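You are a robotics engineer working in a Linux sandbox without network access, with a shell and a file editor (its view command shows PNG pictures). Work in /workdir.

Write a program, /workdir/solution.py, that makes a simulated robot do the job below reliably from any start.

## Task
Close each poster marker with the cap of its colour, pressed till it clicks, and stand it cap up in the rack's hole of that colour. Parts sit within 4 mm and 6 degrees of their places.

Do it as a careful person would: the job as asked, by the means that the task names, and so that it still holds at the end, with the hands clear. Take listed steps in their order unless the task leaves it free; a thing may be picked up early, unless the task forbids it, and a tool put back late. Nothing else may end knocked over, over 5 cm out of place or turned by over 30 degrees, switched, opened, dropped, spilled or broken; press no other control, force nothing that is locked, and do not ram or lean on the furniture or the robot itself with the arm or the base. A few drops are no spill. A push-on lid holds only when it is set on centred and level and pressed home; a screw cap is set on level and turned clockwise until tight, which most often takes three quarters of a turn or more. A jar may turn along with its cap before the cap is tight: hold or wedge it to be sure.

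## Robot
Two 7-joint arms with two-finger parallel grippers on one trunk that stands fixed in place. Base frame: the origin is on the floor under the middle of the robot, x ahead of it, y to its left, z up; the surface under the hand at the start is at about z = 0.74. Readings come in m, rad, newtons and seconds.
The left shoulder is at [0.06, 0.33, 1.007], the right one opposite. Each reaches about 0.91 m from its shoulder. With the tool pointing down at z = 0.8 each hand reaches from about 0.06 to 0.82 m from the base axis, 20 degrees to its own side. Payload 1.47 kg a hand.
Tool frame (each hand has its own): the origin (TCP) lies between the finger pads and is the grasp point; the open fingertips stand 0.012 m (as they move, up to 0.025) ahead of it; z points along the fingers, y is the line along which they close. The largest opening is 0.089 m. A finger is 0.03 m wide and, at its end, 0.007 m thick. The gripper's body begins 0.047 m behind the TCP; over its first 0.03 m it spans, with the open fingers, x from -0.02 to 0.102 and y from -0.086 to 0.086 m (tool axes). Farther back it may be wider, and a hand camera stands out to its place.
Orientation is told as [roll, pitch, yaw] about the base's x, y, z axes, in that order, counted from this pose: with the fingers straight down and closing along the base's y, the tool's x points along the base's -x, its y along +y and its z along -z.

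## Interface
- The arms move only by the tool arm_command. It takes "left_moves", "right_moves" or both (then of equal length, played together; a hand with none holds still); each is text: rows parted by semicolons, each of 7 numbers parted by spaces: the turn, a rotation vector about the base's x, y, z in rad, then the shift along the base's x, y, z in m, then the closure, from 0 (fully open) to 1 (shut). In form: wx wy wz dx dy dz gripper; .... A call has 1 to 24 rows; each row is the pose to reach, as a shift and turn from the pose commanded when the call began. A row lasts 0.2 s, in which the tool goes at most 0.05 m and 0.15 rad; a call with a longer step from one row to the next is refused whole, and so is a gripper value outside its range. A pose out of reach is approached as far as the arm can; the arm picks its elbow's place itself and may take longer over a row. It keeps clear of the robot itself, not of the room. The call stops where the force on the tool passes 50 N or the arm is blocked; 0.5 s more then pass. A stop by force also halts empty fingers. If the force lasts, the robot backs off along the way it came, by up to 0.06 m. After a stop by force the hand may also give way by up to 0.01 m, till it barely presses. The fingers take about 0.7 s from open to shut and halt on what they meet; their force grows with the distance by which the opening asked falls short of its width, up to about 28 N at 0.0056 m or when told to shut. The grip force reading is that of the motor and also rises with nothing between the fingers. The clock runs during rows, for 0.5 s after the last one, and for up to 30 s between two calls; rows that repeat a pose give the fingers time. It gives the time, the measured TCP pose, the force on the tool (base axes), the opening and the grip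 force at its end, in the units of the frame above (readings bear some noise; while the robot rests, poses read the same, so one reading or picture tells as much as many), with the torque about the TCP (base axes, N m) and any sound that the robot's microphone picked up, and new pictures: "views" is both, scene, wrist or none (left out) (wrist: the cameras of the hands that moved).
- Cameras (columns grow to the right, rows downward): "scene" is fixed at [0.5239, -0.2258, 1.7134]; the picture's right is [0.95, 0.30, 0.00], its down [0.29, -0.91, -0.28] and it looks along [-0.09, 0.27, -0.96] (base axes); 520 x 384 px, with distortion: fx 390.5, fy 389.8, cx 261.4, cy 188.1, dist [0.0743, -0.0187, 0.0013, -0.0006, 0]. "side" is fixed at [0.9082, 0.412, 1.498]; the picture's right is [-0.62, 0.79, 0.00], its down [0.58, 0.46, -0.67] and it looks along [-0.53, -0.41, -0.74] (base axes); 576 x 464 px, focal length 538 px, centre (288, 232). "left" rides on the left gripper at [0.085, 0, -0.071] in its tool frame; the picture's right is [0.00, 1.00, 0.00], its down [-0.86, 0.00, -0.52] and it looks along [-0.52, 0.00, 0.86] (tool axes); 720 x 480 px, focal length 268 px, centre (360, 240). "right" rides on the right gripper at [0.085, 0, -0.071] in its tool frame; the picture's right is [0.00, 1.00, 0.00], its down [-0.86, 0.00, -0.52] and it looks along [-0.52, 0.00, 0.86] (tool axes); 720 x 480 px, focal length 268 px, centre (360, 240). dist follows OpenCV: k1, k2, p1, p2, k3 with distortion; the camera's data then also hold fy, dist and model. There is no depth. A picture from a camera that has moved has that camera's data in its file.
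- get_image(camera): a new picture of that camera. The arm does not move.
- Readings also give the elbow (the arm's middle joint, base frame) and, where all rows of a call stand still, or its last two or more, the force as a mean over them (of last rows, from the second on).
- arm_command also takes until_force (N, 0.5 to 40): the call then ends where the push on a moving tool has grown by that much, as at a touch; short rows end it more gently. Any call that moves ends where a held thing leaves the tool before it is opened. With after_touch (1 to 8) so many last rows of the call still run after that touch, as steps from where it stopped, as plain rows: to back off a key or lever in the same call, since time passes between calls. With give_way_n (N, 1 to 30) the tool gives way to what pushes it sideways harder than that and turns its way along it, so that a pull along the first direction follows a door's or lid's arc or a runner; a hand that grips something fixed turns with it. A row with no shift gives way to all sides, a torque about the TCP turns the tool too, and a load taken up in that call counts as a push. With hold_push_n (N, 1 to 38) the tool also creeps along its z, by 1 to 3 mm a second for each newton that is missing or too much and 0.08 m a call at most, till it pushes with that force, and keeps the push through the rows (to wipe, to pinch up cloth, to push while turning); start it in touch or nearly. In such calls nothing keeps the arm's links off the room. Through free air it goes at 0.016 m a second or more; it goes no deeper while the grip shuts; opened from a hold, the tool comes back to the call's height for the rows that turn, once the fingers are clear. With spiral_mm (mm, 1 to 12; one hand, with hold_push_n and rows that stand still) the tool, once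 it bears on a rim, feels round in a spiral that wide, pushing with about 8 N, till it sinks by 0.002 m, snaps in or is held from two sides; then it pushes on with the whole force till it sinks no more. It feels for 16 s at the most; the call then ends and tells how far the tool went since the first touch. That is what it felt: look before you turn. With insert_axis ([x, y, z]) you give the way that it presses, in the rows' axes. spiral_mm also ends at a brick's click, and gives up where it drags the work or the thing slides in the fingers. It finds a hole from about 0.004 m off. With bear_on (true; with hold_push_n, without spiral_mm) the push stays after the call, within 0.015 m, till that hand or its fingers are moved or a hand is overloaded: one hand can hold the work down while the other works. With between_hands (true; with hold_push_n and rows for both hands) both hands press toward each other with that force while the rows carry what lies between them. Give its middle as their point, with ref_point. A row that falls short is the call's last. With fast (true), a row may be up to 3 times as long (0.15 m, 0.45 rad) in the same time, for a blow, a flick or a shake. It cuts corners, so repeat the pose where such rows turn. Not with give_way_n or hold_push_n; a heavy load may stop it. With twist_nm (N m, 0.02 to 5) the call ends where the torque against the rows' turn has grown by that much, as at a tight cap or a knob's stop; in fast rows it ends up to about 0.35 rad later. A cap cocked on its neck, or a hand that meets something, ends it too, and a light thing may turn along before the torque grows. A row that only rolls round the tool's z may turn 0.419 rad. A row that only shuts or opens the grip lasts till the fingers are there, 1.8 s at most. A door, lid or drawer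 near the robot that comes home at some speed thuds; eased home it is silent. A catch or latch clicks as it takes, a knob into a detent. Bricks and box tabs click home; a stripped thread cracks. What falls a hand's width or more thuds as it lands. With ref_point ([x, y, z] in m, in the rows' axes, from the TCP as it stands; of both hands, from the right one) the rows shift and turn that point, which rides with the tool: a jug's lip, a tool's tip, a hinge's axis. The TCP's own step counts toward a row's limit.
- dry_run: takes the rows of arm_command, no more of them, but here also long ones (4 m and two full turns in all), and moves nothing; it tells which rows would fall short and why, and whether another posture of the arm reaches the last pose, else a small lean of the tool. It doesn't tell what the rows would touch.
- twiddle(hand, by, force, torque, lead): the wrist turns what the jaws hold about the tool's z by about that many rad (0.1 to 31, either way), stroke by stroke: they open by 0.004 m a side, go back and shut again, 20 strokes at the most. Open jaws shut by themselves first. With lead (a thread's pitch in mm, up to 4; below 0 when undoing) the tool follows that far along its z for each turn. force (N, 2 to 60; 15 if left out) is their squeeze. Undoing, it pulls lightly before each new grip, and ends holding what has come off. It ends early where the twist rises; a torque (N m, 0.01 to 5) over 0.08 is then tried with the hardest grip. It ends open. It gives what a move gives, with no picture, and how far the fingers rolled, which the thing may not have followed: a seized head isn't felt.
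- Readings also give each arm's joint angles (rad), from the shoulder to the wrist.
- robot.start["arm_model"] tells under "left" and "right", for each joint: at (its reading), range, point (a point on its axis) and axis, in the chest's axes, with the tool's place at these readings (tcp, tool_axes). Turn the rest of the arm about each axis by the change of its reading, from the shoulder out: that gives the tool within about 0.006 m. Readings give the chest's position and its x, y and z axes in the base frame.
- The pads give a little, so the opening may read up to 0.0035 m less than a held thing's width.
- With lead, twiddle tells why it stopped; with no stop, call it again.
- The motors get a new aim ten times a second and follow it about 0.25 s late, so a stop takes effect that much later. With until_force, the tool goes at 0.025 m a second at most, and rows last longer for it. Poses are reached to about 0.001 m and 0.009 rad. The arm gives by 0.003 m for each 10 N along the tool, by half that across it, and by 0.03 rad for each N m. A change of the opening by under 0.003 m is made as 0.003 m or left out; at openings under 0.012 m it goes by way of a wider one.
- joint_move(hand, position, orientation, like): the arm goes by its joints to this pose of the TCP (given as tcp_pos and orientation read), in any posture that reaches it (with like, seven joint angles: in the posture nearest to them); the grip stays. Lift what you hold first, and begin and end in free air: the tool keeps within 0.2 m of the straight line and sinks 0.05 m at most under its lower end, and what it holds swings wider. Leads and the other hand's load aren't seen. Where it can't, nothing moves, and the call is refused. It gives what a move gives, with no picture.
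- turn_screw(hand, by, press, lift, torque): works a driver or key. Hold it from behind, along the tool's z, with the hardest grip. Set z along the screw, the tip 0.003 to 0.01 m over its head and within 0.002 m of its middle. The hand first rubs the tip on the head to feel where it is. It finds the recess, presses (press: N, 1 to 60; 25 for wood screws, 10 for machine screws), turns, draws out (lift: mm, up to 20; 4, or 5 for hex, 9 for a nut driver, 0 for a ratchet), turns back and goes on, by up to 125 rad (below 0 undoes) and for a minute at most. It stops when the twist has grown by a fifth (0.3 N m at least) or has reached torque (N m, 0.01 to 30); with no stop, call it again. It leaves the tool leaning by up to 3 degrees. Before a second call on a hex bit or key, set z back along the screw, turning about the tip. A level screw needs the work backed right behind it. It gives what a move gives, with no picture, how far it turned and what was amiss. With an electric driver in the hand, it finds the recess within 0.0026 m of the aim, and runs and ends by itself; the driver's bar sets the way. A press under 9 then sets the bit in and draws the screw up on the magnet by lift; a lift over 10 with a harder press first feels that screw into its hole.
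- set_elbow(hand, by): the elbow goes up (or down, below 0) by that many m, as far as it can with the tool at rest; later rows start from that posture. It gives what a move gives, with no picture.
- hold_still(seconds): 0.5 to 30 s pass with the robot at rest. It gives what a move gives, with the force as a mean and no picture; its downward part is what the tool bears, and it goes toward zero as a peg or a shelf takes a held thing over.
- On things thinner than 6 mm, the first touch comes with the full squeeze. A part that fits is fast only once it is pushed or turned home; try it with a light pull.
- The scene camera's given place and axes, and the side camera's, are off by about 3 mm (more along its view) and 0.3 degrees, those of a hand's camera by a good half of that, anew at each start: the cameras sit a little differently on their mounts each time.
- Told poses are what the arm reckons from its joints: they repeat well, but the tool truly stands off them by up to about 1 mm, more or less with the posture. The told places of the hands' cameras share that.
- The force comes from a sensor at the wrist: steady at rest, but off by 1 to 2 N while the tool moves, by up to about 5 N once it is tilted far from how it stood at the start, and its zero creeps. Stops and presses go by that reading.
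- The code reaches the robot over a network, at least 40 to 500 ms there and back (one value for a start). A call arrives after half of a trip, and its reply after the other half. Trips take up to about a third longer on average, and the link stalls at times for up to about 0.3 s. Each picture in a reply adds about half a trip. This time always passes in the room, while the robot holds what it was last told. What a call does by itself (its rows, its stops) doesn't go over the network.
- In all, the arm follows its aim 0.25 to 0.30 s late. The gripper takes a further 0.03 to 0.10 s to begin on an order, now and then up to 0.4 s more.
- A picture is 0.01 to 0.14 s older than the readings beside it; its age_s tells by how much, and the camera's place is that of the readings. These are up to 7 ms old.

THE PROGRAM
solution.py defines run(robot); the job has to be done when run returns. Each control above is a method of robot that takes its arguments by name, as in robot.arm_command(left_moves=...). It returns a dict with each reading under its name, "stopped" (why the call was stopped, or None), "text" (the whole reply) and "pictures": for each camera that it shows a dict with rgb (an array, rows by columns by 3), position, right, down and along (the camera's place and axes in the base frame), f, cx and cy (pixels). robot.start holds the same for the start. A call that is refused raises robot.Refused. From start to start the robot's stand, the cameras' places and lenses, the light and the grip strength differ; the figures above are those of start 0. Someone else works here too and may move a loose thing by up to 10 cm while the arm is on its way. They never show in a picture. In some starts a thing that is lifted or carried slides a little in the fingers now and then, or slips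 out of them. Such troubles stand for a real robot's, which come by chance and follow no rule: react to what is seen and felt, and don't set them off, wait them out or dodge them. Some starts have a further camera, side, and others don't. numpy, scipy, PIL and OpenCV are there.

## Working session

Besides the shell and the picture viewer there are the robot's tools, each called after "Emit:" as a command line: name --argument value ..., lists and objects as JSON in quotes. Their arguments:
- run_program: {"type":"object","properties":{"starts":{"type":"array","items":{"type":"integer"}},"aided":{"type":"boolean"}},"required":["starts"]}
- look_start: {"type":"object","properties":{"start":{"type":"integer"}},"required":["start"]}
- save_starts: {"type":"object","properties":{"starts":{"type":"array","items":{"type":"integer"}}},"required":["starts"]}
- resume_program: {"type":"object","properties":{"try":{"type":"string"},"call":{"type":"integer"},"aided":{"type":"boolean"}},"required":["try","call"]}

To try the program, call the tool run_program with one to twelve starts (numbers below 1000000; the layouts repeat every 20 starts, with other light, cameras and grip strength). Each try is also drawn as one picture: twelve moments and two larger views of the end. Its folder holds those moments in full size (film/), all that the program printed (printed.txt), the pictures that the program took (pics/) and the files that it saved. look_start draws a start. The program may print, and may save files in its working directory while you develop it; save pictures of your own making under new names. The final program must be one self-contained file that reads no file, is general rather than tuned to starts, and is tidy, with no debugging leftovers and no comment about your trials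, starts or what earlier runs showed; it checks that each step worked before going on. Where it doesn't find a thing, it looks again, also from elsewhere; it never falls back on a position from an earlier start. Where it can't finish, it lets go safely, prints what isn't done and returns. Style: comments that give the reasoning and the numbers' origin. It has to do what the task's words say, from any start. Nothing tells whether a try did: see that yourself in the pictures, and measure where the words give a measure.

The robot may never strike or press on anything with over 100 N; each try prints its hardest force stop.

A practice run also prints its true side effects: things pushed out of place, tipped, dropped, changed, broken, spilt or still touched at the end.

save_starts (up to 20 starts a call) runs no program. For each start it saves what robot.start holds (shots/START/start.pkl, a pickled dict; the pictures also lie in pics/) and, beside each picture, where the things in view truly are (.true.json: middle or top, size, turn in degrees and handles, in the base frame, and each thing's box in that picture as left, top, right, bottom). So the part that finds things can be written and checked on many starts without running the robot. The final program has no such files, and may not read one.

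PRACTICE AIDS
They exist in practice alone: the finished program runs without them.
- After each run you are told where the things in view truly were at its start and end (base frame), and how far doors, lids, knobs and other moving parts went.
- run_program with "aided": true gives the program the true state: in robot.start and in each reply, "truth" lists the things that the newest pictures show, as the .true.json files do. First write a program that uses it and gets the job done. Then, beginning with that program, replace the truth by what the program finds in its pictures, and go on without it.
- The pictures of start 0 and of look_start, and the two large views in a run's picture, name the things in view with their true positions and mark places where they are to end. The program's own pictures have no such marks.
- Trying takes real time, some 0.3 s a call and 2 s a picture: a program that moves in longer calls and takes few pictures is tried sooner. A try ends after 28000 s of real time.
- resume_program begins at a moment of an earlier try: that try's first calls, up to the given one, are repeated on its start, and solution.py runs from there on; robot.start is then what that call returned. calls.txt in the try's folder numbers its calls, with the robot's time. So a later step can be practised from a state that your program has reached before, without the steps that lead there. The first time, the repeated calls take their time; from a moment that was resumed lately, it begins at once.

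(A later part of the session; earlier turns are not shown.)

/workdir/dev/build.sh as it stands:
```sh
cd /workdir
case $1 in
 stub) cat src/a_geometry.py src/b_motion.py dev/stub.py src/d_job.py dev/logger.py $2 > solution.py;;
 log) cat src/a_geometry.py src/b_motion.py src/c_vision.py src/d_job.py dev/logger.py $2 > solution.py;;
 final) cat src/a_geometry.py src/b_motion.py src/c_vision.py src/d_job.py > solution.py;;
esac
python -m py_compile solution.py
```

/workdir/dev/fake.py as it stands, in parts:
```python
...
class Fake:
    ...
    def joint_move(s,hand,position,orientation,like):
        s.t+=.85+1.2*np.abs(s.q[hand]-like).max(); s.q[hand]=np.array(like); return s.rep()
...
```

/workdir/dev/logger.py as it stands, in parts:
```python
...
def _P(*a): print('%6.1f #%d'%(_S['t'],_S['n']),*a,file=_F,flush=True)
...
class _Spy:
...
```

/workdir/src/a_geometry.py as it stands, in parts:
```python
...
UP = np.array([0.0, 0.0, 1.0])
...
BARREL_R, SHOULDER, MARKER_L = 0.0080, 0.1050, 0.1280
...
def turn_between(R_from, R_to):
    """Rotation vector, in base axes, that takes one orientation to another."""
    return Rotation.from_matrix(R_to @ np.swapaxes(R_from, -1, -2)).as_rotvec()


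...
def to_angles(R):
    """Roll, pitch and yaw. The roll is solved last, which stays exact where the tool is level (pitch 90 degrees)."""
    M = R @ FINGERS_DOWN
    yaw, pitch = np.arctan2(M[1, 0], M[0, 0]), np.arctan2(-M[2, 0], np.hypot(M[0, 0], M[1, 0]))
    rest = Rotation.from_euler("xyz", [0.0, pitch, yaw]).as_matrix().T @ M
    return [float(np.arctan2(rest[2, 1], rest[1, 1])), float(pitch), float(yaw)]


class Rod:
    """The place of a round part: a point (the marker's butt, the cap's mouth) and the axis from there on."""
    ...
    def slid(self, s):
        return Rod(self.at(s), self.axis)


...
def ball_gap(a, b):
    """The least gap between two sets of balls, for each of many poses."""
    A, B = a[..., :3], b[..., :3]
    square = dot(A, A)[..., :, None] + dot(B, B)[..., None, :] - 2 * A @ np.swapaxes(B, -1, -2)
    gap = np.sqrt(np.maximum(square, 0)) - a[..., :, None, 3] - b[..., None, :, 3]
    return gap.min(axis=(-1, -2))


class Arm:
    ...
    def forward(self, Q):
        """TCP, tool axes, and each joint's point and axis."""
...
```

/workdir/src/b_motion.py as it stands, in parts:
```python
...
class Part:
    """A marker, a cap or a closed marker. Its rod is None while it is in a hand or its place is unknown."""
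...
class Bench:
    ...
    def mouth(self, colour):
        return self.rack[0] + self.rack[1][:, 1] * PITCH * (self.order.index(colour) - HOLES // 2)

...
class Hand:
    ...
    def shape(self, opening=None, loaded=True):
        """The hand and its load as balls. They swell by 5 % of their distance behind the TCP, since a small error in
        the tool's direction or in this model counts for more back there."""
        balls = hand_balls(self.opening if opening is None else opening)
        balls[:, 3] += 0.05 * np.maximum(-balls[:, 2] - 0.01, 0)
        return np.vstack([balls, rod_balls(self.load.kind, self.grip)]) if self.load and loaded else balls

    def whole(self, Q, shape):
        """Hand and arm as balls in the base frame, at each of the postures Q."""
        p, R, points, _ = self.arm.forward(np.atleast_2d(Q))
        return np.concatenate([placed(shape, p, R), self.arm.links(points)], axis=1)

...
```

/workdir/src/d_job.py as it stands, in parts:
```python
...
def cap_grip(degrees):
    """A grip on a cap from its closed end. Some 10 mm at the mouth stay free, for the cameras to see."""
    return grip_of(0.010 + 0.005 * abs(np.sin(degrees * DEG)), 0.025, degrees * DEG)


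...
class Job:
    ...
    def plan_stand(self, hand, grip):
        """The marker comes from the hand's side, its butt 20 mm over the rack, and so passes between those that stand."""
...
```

View /workdir/runs/010_start0/film.png

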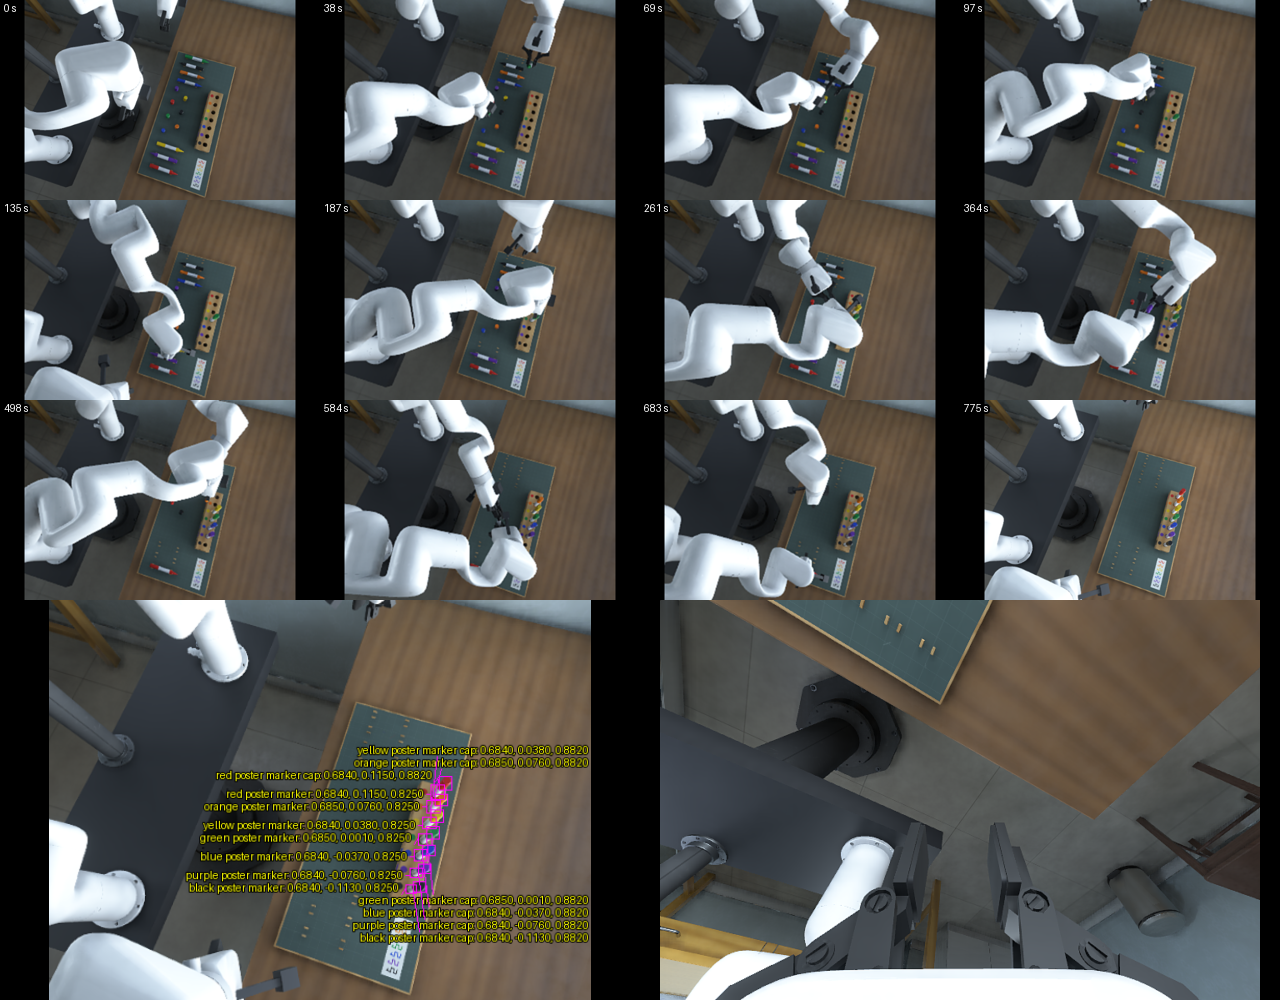

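```bash
cd /workdir; cut -c1-190 runs/010_start1/notes.txt | grep -v "  F \[" | grep -v "finish\|put_cap\|bring_t" | head -120; awk '/#213 /,/#262 /' runs/010_start0/notes.txt | grep "F \[" | awk 'NR%2' ;  awk '/#363 /,/#380 /' runs/010_start0/notes.txt | grep "F \["; sed -n '14,19p;380,384p' runs/010_start0/calls.txt | cut -c1-400
```

```text
   0.0 #0   pick right red marker
  16.0 #9       picked at 55.0 ang 90 open 0.0156 q [ 0.113  0.508 -0.209  1.759  0.131  0.887 -0.155]
  16.0 #9   pick left red cap
  26.9 #16       picked at 18.5 ang -25 open 0.018 q [ 0.785  0.557 -0.098  1.766 -0.463  0.527 -2.063]
  26.9 #16         route right 40 3
  32.1 #18         route left 40 3
  36.0 #20       together [ 0.644 -0.113  0.918] [-0.128  0.366  0.922] [ 0.012  0.857 -0.113  1.354  1.178  1.573 -2.327] [ 0.717  0.389 -0.073  1.705 -0.251  0.449 -2.   ]
  40.9 #26   press right left
  59.5 #42     arm_command heard snap stopped None
  67.0 #48   stand left
  77.3 #57        inserted [0.    0.    0.034] [-0.8  0.3  0.4]
  82.0 #61   pick right orange cap
  85.0 #62         route right 40 None
  85.0 #62    stand_by left
  87.2 #63         route right 40 3
  98.6 #70       picked at 18.5 ang -25 open 0.0176 q [ 0.492  0.852 -0.147  1.155 -0.23   1.414 -0.862]
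  98.6 #70   pick left orange marker
 113.4 #78       picked at 55.0 ang 90 open 0.0161 q [ 0.482  0.635 -0.14   1.543  0.094  0.97   0.321]
 113.4 #78         route left 40 None
 113.4 #78     stand_by right
 115.5 #79         route left 40 3
 123.4 #83       together [ 0.635 -0.163  0.895] [-0.141 -0.542  0.828] [ 0.67   0.984  0.089  1.773  0.171 -0.979 -0.7  ] [ 0.26   0.457 -0.171  1.426  0.312  1.367 -0.941]
 130.2 #92   press left right
 140.6 #101     arm_command heard snap stopped None
 145.9 #105   stand right
 152.5 #110        inserted [-0.001  0.    -0.   ] [0.1 0.  0. ]
 155.3 #113        inserted [ 0.  0. -0.] [ 0.4  0.1 -0.1]
 158.2 #116        inserted [ 0.001 -0.    -0.   ] [ 0.2  0.2 -0.2]
 162.5 #121        inserted [ 0.    -0.     0.001] [ 0.1 -0.1  0.3]
 165.3 #124        inserted [0.    0.001 0.   ] [ 0.2 -0.1  0.1]
 169.6 #127        inserted [ 0.002 -0.     0.034] [-0.3  0.5 -0.3]
 173.4 #131   pick left yellow cap
 176.6 #132         route left 40 3
 188.5 #139       picked at 18.6 ang -35 open 0.0176 q [ 0.702  0.641 -0.045  1.646 -0.824  0.635 -1.581]
 188.5 #139   pick right yellow marker
 189.7 #140         route right 40 3
 203.5 #148       picked at 55.0 ang 90 open 0.0161 q [ 0.262  0.51  -0.18   1.751  0.112  0.89   0.035]
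 207.8 #149         route left 40 3
 212.0 #151       together [ 0.68  -0.077  0.915] [-0.219  0.663  0.716] [ 0.154  0.691 -0.099  1.452  1.014  1.15  -2.218] [ 0.553  0.419 -0.056  2.08  -0.157 -0.426 -2.128]
 216.9 #157   press right left
 223.8 #163     arm_command heard snap stopped None
 227.9 #166   stand left
 227.9 #166         route left 40 3
 241.4 #178        inserted [0.001 0.001 0.034] [ 0.3 -0.1  0.7]
 245.2 #182   pick left green marker
 248.1 #183         route left 40 3
 261.5 #191       picked at 55.0 ang 90 open 0.0161 q [ 0.351  0.545 -0.148  1.691  0.098  0.913  0.157]
 261.5 #191   pick right green cap
 273.0 #198       picked at 18.5 ang -25 open 0.0176 q [ 0.59   0.71  -0.14   1.388 -0.234  1.354 -0.761]
 273.0 #198         route left 40 None
 273.0 #198     stand_by right
 275.2 #199         route left 40 3
 281.3 #203       together [ 0.646 -0.109  0.907] [-0.097 -0.631  0.769] [ 0.527  0.787  0.101  1.979  0.028 -0.845 -0.7  ] [ 0.232  0.611 -0.133  1.183  0.438  1.513 -0.885]
 288.3 #212   press left right
 304.4 #226     arm_command heard snap stopped None
 310.8 #231   stand right
 310.8 #232 TROUBLE a move was refused: it found no way there; nothing moved
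 310.8 #232   stand right
 310.8 #233 TROUBLE a move was refused: it found no way there; nothing moved
 310.8 #233   stand right
 310.8 #234 TROUBLE a move was refused: it found no way there; nothing moved
 310.8 #234   stand right
 310.8 #235 TROUBLE a move was refused: it found no way there; nothing moved
 310.8 #235   lay_down right
 310.8 #235         route right 40 None
 310.8 #235    stand_by left
 310.8 #235         route left 40 3
 318.1 #238         route right 40 None
 318.1 #238    stand_by left
 321.0 #239         route right 40 3
 332.7 #246    MOVED green poster marker [0.636, -0.035, 0.765] -> [0.636, -0.036, 0.757] -48.0 90
 332.7 #246    MOVED green poster marker cap [0.591, -0.071, 0.765] -> [0.592, -0.072, 0.758] 127.0 90
 334.5 #248   pick right blue cap
 337.5 #249         route right 40 3
 349.0 #256       picked at 18.5 ang -25 open 0.018 q [ 0.417  0.302 -0.073  2.101 -0.637  0.651 -1.511]
 349.0 #256   pick left blue marker
 362.1 #264       picked at 55.0 ang 90 open 0.0161 q [ 0.513  0.696 -0.103  1.436  0.082  1.012  0.393]
 366.7 #265         route right 40 3
 370.8 #267       together [ 0.686 -0.076  0.918] [-0.481 -0.631  0.608] [ 0.337  1.004 -0.049  0.88   0.817  1.216 -2.068] [ 0.274  0.29  -0.072  2.354 -0.41  -0.654 -1.934]
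 387.1 #289   press left right
 395.2 #296     arm_command heard snap stopped None
 401.2 #300   stand right
 401.2 #300         route right 40 None
 401.2 #300    stand_by left
 403.1 #301         route right 40 3
 414.9 #308        inserted [-0.     0.     0.034] [-0.2  0.4 -0.6]
 419.2 #312   pick right purple marker
 438.4 #320       picked at 55.0 ang 90 open 0.0156 q [ 0.602  0.614 -0.696  1.742  0.468  0.958  2.861]
 438.4 #320   pick left purple cap
 448.5 #327       picked at 17.0 ang 0 open 0.018 q [ 0.588  0.63  -0.056  1.52   0.04   0.993 -1.834]
 448.5 #327         route right 40 None
 448.5 #327     stand_by left
 450.6 #328         route right 40 3
 459.6 #332       together [ 0.634 -0.036  0.927] [0.077 0.501 0.862] [ 0.456  0.625  0.005  2.327  0.045 -1.075 -0.454] [ 0.389  0.585 -0.072  1.237  0.592  1.271 -0.915]
 464.5 #338   press right left
 484.3 #355     arm_command heard snap stopped None
 492.0 #361   hand_over right
 498.8 #363       together [ 0.685 -0.056  0.928] [0.337 0.095 0.937] [ 0.476  0.651 -0.089  2.204 -0.058 -0.932  0.131] [ 0.38   0.489 -0.159  1.644  1.379  0.97   1.621]
 507.3 #370   stand left
 507.3 #370         route left 40 None
 507.3 #370    stand_by right
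 507.3 #370         route right 40 3
 512.9 #373         route left 40 3
 515.3 #375 TROUBLE a move was refused: it found no way there; nothing moved
 515.3 #375   stand left
 515.3 #376 TROUBLE a move was refused: it found no way there; nothing moved
 515.3 #376   stand left
 515.3 #377 TROUBLE a move was refused: it found no way there; nothing moved
 515.3 #377   stand left
 515.3 #378 TROUBLE a move was refused: it found no way there; nothing moved
 515.3 #378   lay_down left
 526.4 #385   pick left black marker
 543.5 #393       picked at 55.0 ang 90 open 0.0161 q [ 0.023  0.609  0.346  1.618 -0.246  0.962 -2.693]
 543.5 #393   pick right black cap
 554.6 #400       picked at 18.1 ang -15 open 0.0176 q [ 0.374  0.721 -0.136  1.372  0.382  1.148  1.14 ]
 558.6 #402         route right 40 3
 561.7 #404       together [ 0.641 -0.033  0.928] [-0.354 -0.517  0.78 ] [ 0.258  0.88  -0.063  1.143  0.995  1.37  -2.182] [ 0.365  0.271 -0.136  1.77   0.799  0.967  0.072]
 568.3 #413   press left right
 579.8 #423     arm_command heard snap stopped None
 585.7 #427   stand right
 334.0 #214         F [ 3.94   0.546 -0.474] gap 80.4 
 336.6 #216         F [ 6.915  0.826 -0.746] gap 79.9 
 339.1 #218         F [ 9.091  0.196 -1.668] gap 80.1 
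 341.7 #220         F [11.797  0.498 -2.767] gap 80.1 
 344.3 #222         F [14.975  1.632 -3.39 ] gap 80.1 
 346.8 #224         F [18.437  0.875 -4.711] gap 80.1 
 349.4 #226         F [20.472  0.126 -4.765] gap 79.9 
 352.0 #228         F [22.638  0.523 -6.805] gap 78.8 
 354.5 #230         F [23.059 -0.25  -6.343] gap 76.9 
 357.1 #232         F [ 9.888 -2.787 -3.011] gap 74.4 
 373.9 #242         F [ 3.743 -0.17  -0.708] gap 97.7 
 376.4 #244         F [ 6.633  0.361 -1.618] gap 97.5 
 379.0 #246         F [ 9.281  0.364 -2.346] gap 97.6 
 381.6 #248         F [12.176  1.311 -2.753] gap 97.4 
 384.1 #250         F [14.7    0.427 -4.282] gap 97.5 
 386.7 #252         F [17.081  1.175 -4.845] gap 97.0 
 389.3 #254         F [19.103  0.587 -5.365] gap 96.3 
 391.8 #256         F [21.39   1.437 -6.366] gap 95.7 
 394.6 #258         F [22.674  0.601 -7.255] gap 94.3 
 397.1 #260         F [22.557  0.668 -7.791] gap 93.4 
 399.7 #262         F [13.576 -2.58  -3.727] gap 93.2 click
 564.7 #364         F [ 3.794 -0.376  0.043] gap 76.0 
 566.0 #365         F [ 6.186 -0.962 -0.451] gap 75.4 
 567.3 #366         F [ 8.154 -0.676 -1.022] gap 75.5 
 568.5 #367         F [10.249 -1.578 -1.448] gap 75.5 
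 569.8 #368         F [12.052 -1.037 -1.9  ] gap 75.0 
 571.1 #369         F [13.646 -0.216 -2.229] gap 75.0 
 572.4 #370         F [15.791 -0.838 -2.83 ] gap 75.0 
 573.7 #371         F [17.502 -1.623 -3.331] gap 75.0 
 575.0 #372         F [19.471 -1.657 -3.794] gap 74.9 
 576.2 #373         F [22.005 -1.694 -4.014] gap 74.8 
 577.5 #374         F [23.606 -1.454 -4.517] gap 74.0 
 578.8 #375         F [24.459 -1.179 -4.219] gap 72.4 
 580.1 #376         F [24.767 -0.859 -4.543] gap 72.0 
 581.4 #377         F [25.046 -0.397 -4.629] gap 71.2 
 582.6 #378         F [24.483  0.692 -4.295] gap 68.7 
 583.9 #379         F [10.193  3.892 -1.129] gap 69.4 
 585.2 #380         F [0.117 4.943 1.318] gap 70.5 
14 27.2 s arm_command
15 29.0 s arm_command
16 37.8 s joint_move
17 39.1 s joint_move
18 40.4 s joint_move
19 42.0 s joint_move
380 589.1 s arm_command
381 590.8 s arm_command
382 593.9 s joint_move
383 596.3 s joint_move
384 596.7 s get_image
```

```bash
cd /workdir; sed -n '226,238p' runs/010_start1/calls.txt; cat > dev/e8.py <<'E'
def run(robot):
    spy=_Spy(robot); job=_S['job']=Job(spy); b=job.body; L,Rr=job.hands
    job.bench.order=['black','purple','blue','green','yellow','orange','red']; job.bench.rack=(np.array([.784,-.1,.795]),np.eye(3)); job.bench.middle=job.bench.rack[0]+[-0.11,0,-0.046]
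    job.colour='green'; Rr.load=Part('green','closed'); Rr.grip=cap_grip(-25).slid(-SHOULDER); Rr.closure=1
    for c in ('red','orange','yellow'):
        p=job.parts[c,'closed']=Part(c,'closed'); p.rod=Rod(job.bench.mouth(c)-.034*UP,UP)
    plan=job.plan_stand(Rr,Rr.grip)
    _P(L.q,Rr.q,plan.posture)
    def diag(h,a,g):
        Q=np.linspace(a,g,12); p=h.arm.forward(Q)[0]
        _P('z',p[:,2]); _P('gap',ball_gap(h.whole(Q,h.shape(loaded=False)),h.other.whole(h.other.q,h.other.shape())))
    diag(Rr,Rr.q,plan.posture)
    q0=Rr.q.copy()
    for f in (1,.5,.25,.1,.03):
        q=q0+f*(plan.posture-q0); p,R=Rr.arm.forward(q[None])[:2]
        for like in (q.tolist(),None):
            try:
                r=robot.joint_move(hand='right',position=p[0].tolist(),orientation=to_angles(R[0]),**({'like':like} if like else {})); _P(f,'ok',like is None,r['right_joint angles'],q); return
            except robot.Refused as e: _P(f,like is None,e)
        r=robot.dry_run(right_moves=' '.join('%.4f'%v for v in np.r_[turn_between(Rr.R,R[0]),p[0]-Rr.p,1])); _P(r['text'])
E
sh dev/build.sh stub dev/e8.py
```

```text
226 304.4 s arm_command
227 305.6 s arm_command
228 306.7 s arm_command
229 307.9 s arm_command
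230 309.2 s arm_command
231 310.8 s arm_command
232 314.2 s joint_move
233 316.1 s joint_move
234 318.1 s joint_move
235 321.0 s joint_move
236 322.9 s joint_move
237 324.8 s joint_move
238 327.1 s joint_move
```

Emit:
resume_program --try "runs/010_start1" --call 231

```text
start 1: the program ran to its end; ended at 314 s after 2 calls; force stops 0; side effects: poster green/cap is still touched; picture: runs/011_start1/film.png
truly, at the start (base frame, m): red poster marker middle [0.644, -0.369, 0.757], turned 90.0 degrees; orange poster marker middle [0.644, 0.106, 0.757], turned 90.0 degrees; yellow poster marker middle [0.644, -0.269, 0.757], turned 90.0 degrees; green poster marker middle [0.644, 0.198, 0.757], turned 90.0 degrees; blue poster marker middle [0.644, 0.06, 0.757], turned 90.0 degrees; purple poster marker middle [0.626, -0.319, 0.757], turned 90.0 degrees; black poster marker middle [0.626, 0.152, 0.757], turned 90.0 degrees; red poster marker cap middle [0.59, -0.064, 0.766], turned 90.0 degrees; orange poster marker cap middle [0.645, -0.172, 0.766], turned 90.0 degrees; yellow poster marker cap middle [0.645, -0.028, 0.766], turned 90.0 degrees; green poster marker cap middle [0.59, -0.136, 0.766], turned 90.0 degrees; blue poster marker cap middle [0.59, -0.208, 0.766], turned 90.0 degrees; purple poster marker cap middle [0.59, 0.008, 0.766], turned 90.0 degrees; black poster marker cap middle [0.645, -0.1, 0.766], turned 90.0 degrees; marker work board middle [0.69, -0.1, 0.746], turned -90.0 degrees; marker rack middle [0.778, -0.1, 0.772], turned -90.0 degrees
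truly, at the end (base frame, m): red poster marker middle [0.784, 0.014, 0.825], turned 175.0 degrees; orange poster marker middle [0.785, -0.024, 0.825], turned 170.0 degrees; yellow poster marker middle [0.784, -0.062, 0.825], turned 175.0 degrees; green poster marker middle [0.733, -0.101, 0.879], turned 175.0 degrees; blue poster marker middle [0.644, 0.06, 0.757], turned 90.0 degrees; purple poster marker middle [0.626, -0.319, 0.757], turned 90.0 degrees; black poster marker middle [0.626, 0.152, 0.757], turned 90.0 degrees; red poster marker cap middle [0.784, 0.014, 0.882], turned 90.0 degrees; orange poster marker cap middle [0.785, -0.024, 0.882], turned -161.0 degrees; yellow poster marker cap middle [0.784, -0.062, 0.882], turned 75.0 degrees; green poster marker cap middle [0.733, -0.101, 0.936], turned -165.0 degrees; blue poster marker cap middle [0.59, -0.208, 0.766], turned 90.0 degrees; purple poster marker cap middle [0.59, 0.008, 0.766], turned 90.0 degrees; black poster marker cap middle [0.657, -0.118, 0.766], turned 121.0 degrees; marker work board middle [0.69, -0.1, 0.746], turned -90.0 degrees; marker rack middle [0.778, -0.1, 0.772], turned -90.0 degrees
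```

```bash
cd /workdir; cat runs/011_start1/notes.txt; grep MOVED runs/010_start1/notes.txt | head; tail -32 runs/010_start1/notes.txt | cut -c1-170 | head -12
```

```text
 310.8 #0 [ 0.525  0.651  0.099  2.19   0.047 -0.908 -0.693] [ 0.271  0.675 -0.103  1.199  0.438  1.422 -0.855] [ 0.332  0.532  0.046  1.497 -0.268  0.719 -2.608]
 310.8 #0 z [0.935 0.931 0.928 0.926 0.925 0.926 0.929 0.932 0.937 0.942 0.948 0.955]
 310.8 #0 gap [0.053 0.059 0.066 0.073 0.081 0.069 0.054 0.041 0.032 0.026 0.026 0.029]
 310.8 #0 1 False it found no way there; nothing moved
 310.8 #0 1 ok True [-0.155, 0.651, 0.716, 1.457, -0.77, 0.864, -2.351] [ 0.332  0.532  0.046  1.497 -0.268  0.719 -2.608]
 332.7 #246    MOVED green poster marker [0.636, -0.035, 0.765] -> [0.636, -0.036, 0.757] -48.0 90
 332.7 #246    MOVED green poster marker cap [0.591, -0.071, 0.765] -> [0.592, -0.072, 0.758] 127.0 90
 644.5 #467    MOVED green poster marker [0.599, -0.022, 0.765] -> [0.6, -0.022, 0.757] 24.0 90
 644.5 #467    MOVED green poster marker cap [0.622, -0.074, 0.765] -> [0.623, -0.074, 0.758] 24.0 90
  File "solution.py", line 1031, in f
    _S['n']+=1; rep=getattr(s.r,name)(**kw); s.take(rep,name,kw); return rep
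                    ~~~~~~~~~~~~~~~~~^^^^^^
           ~~~~~~~~~~~~^^
Refused: it found no way there; nothing moved

During handling of the above exception, another exception occurred:
```

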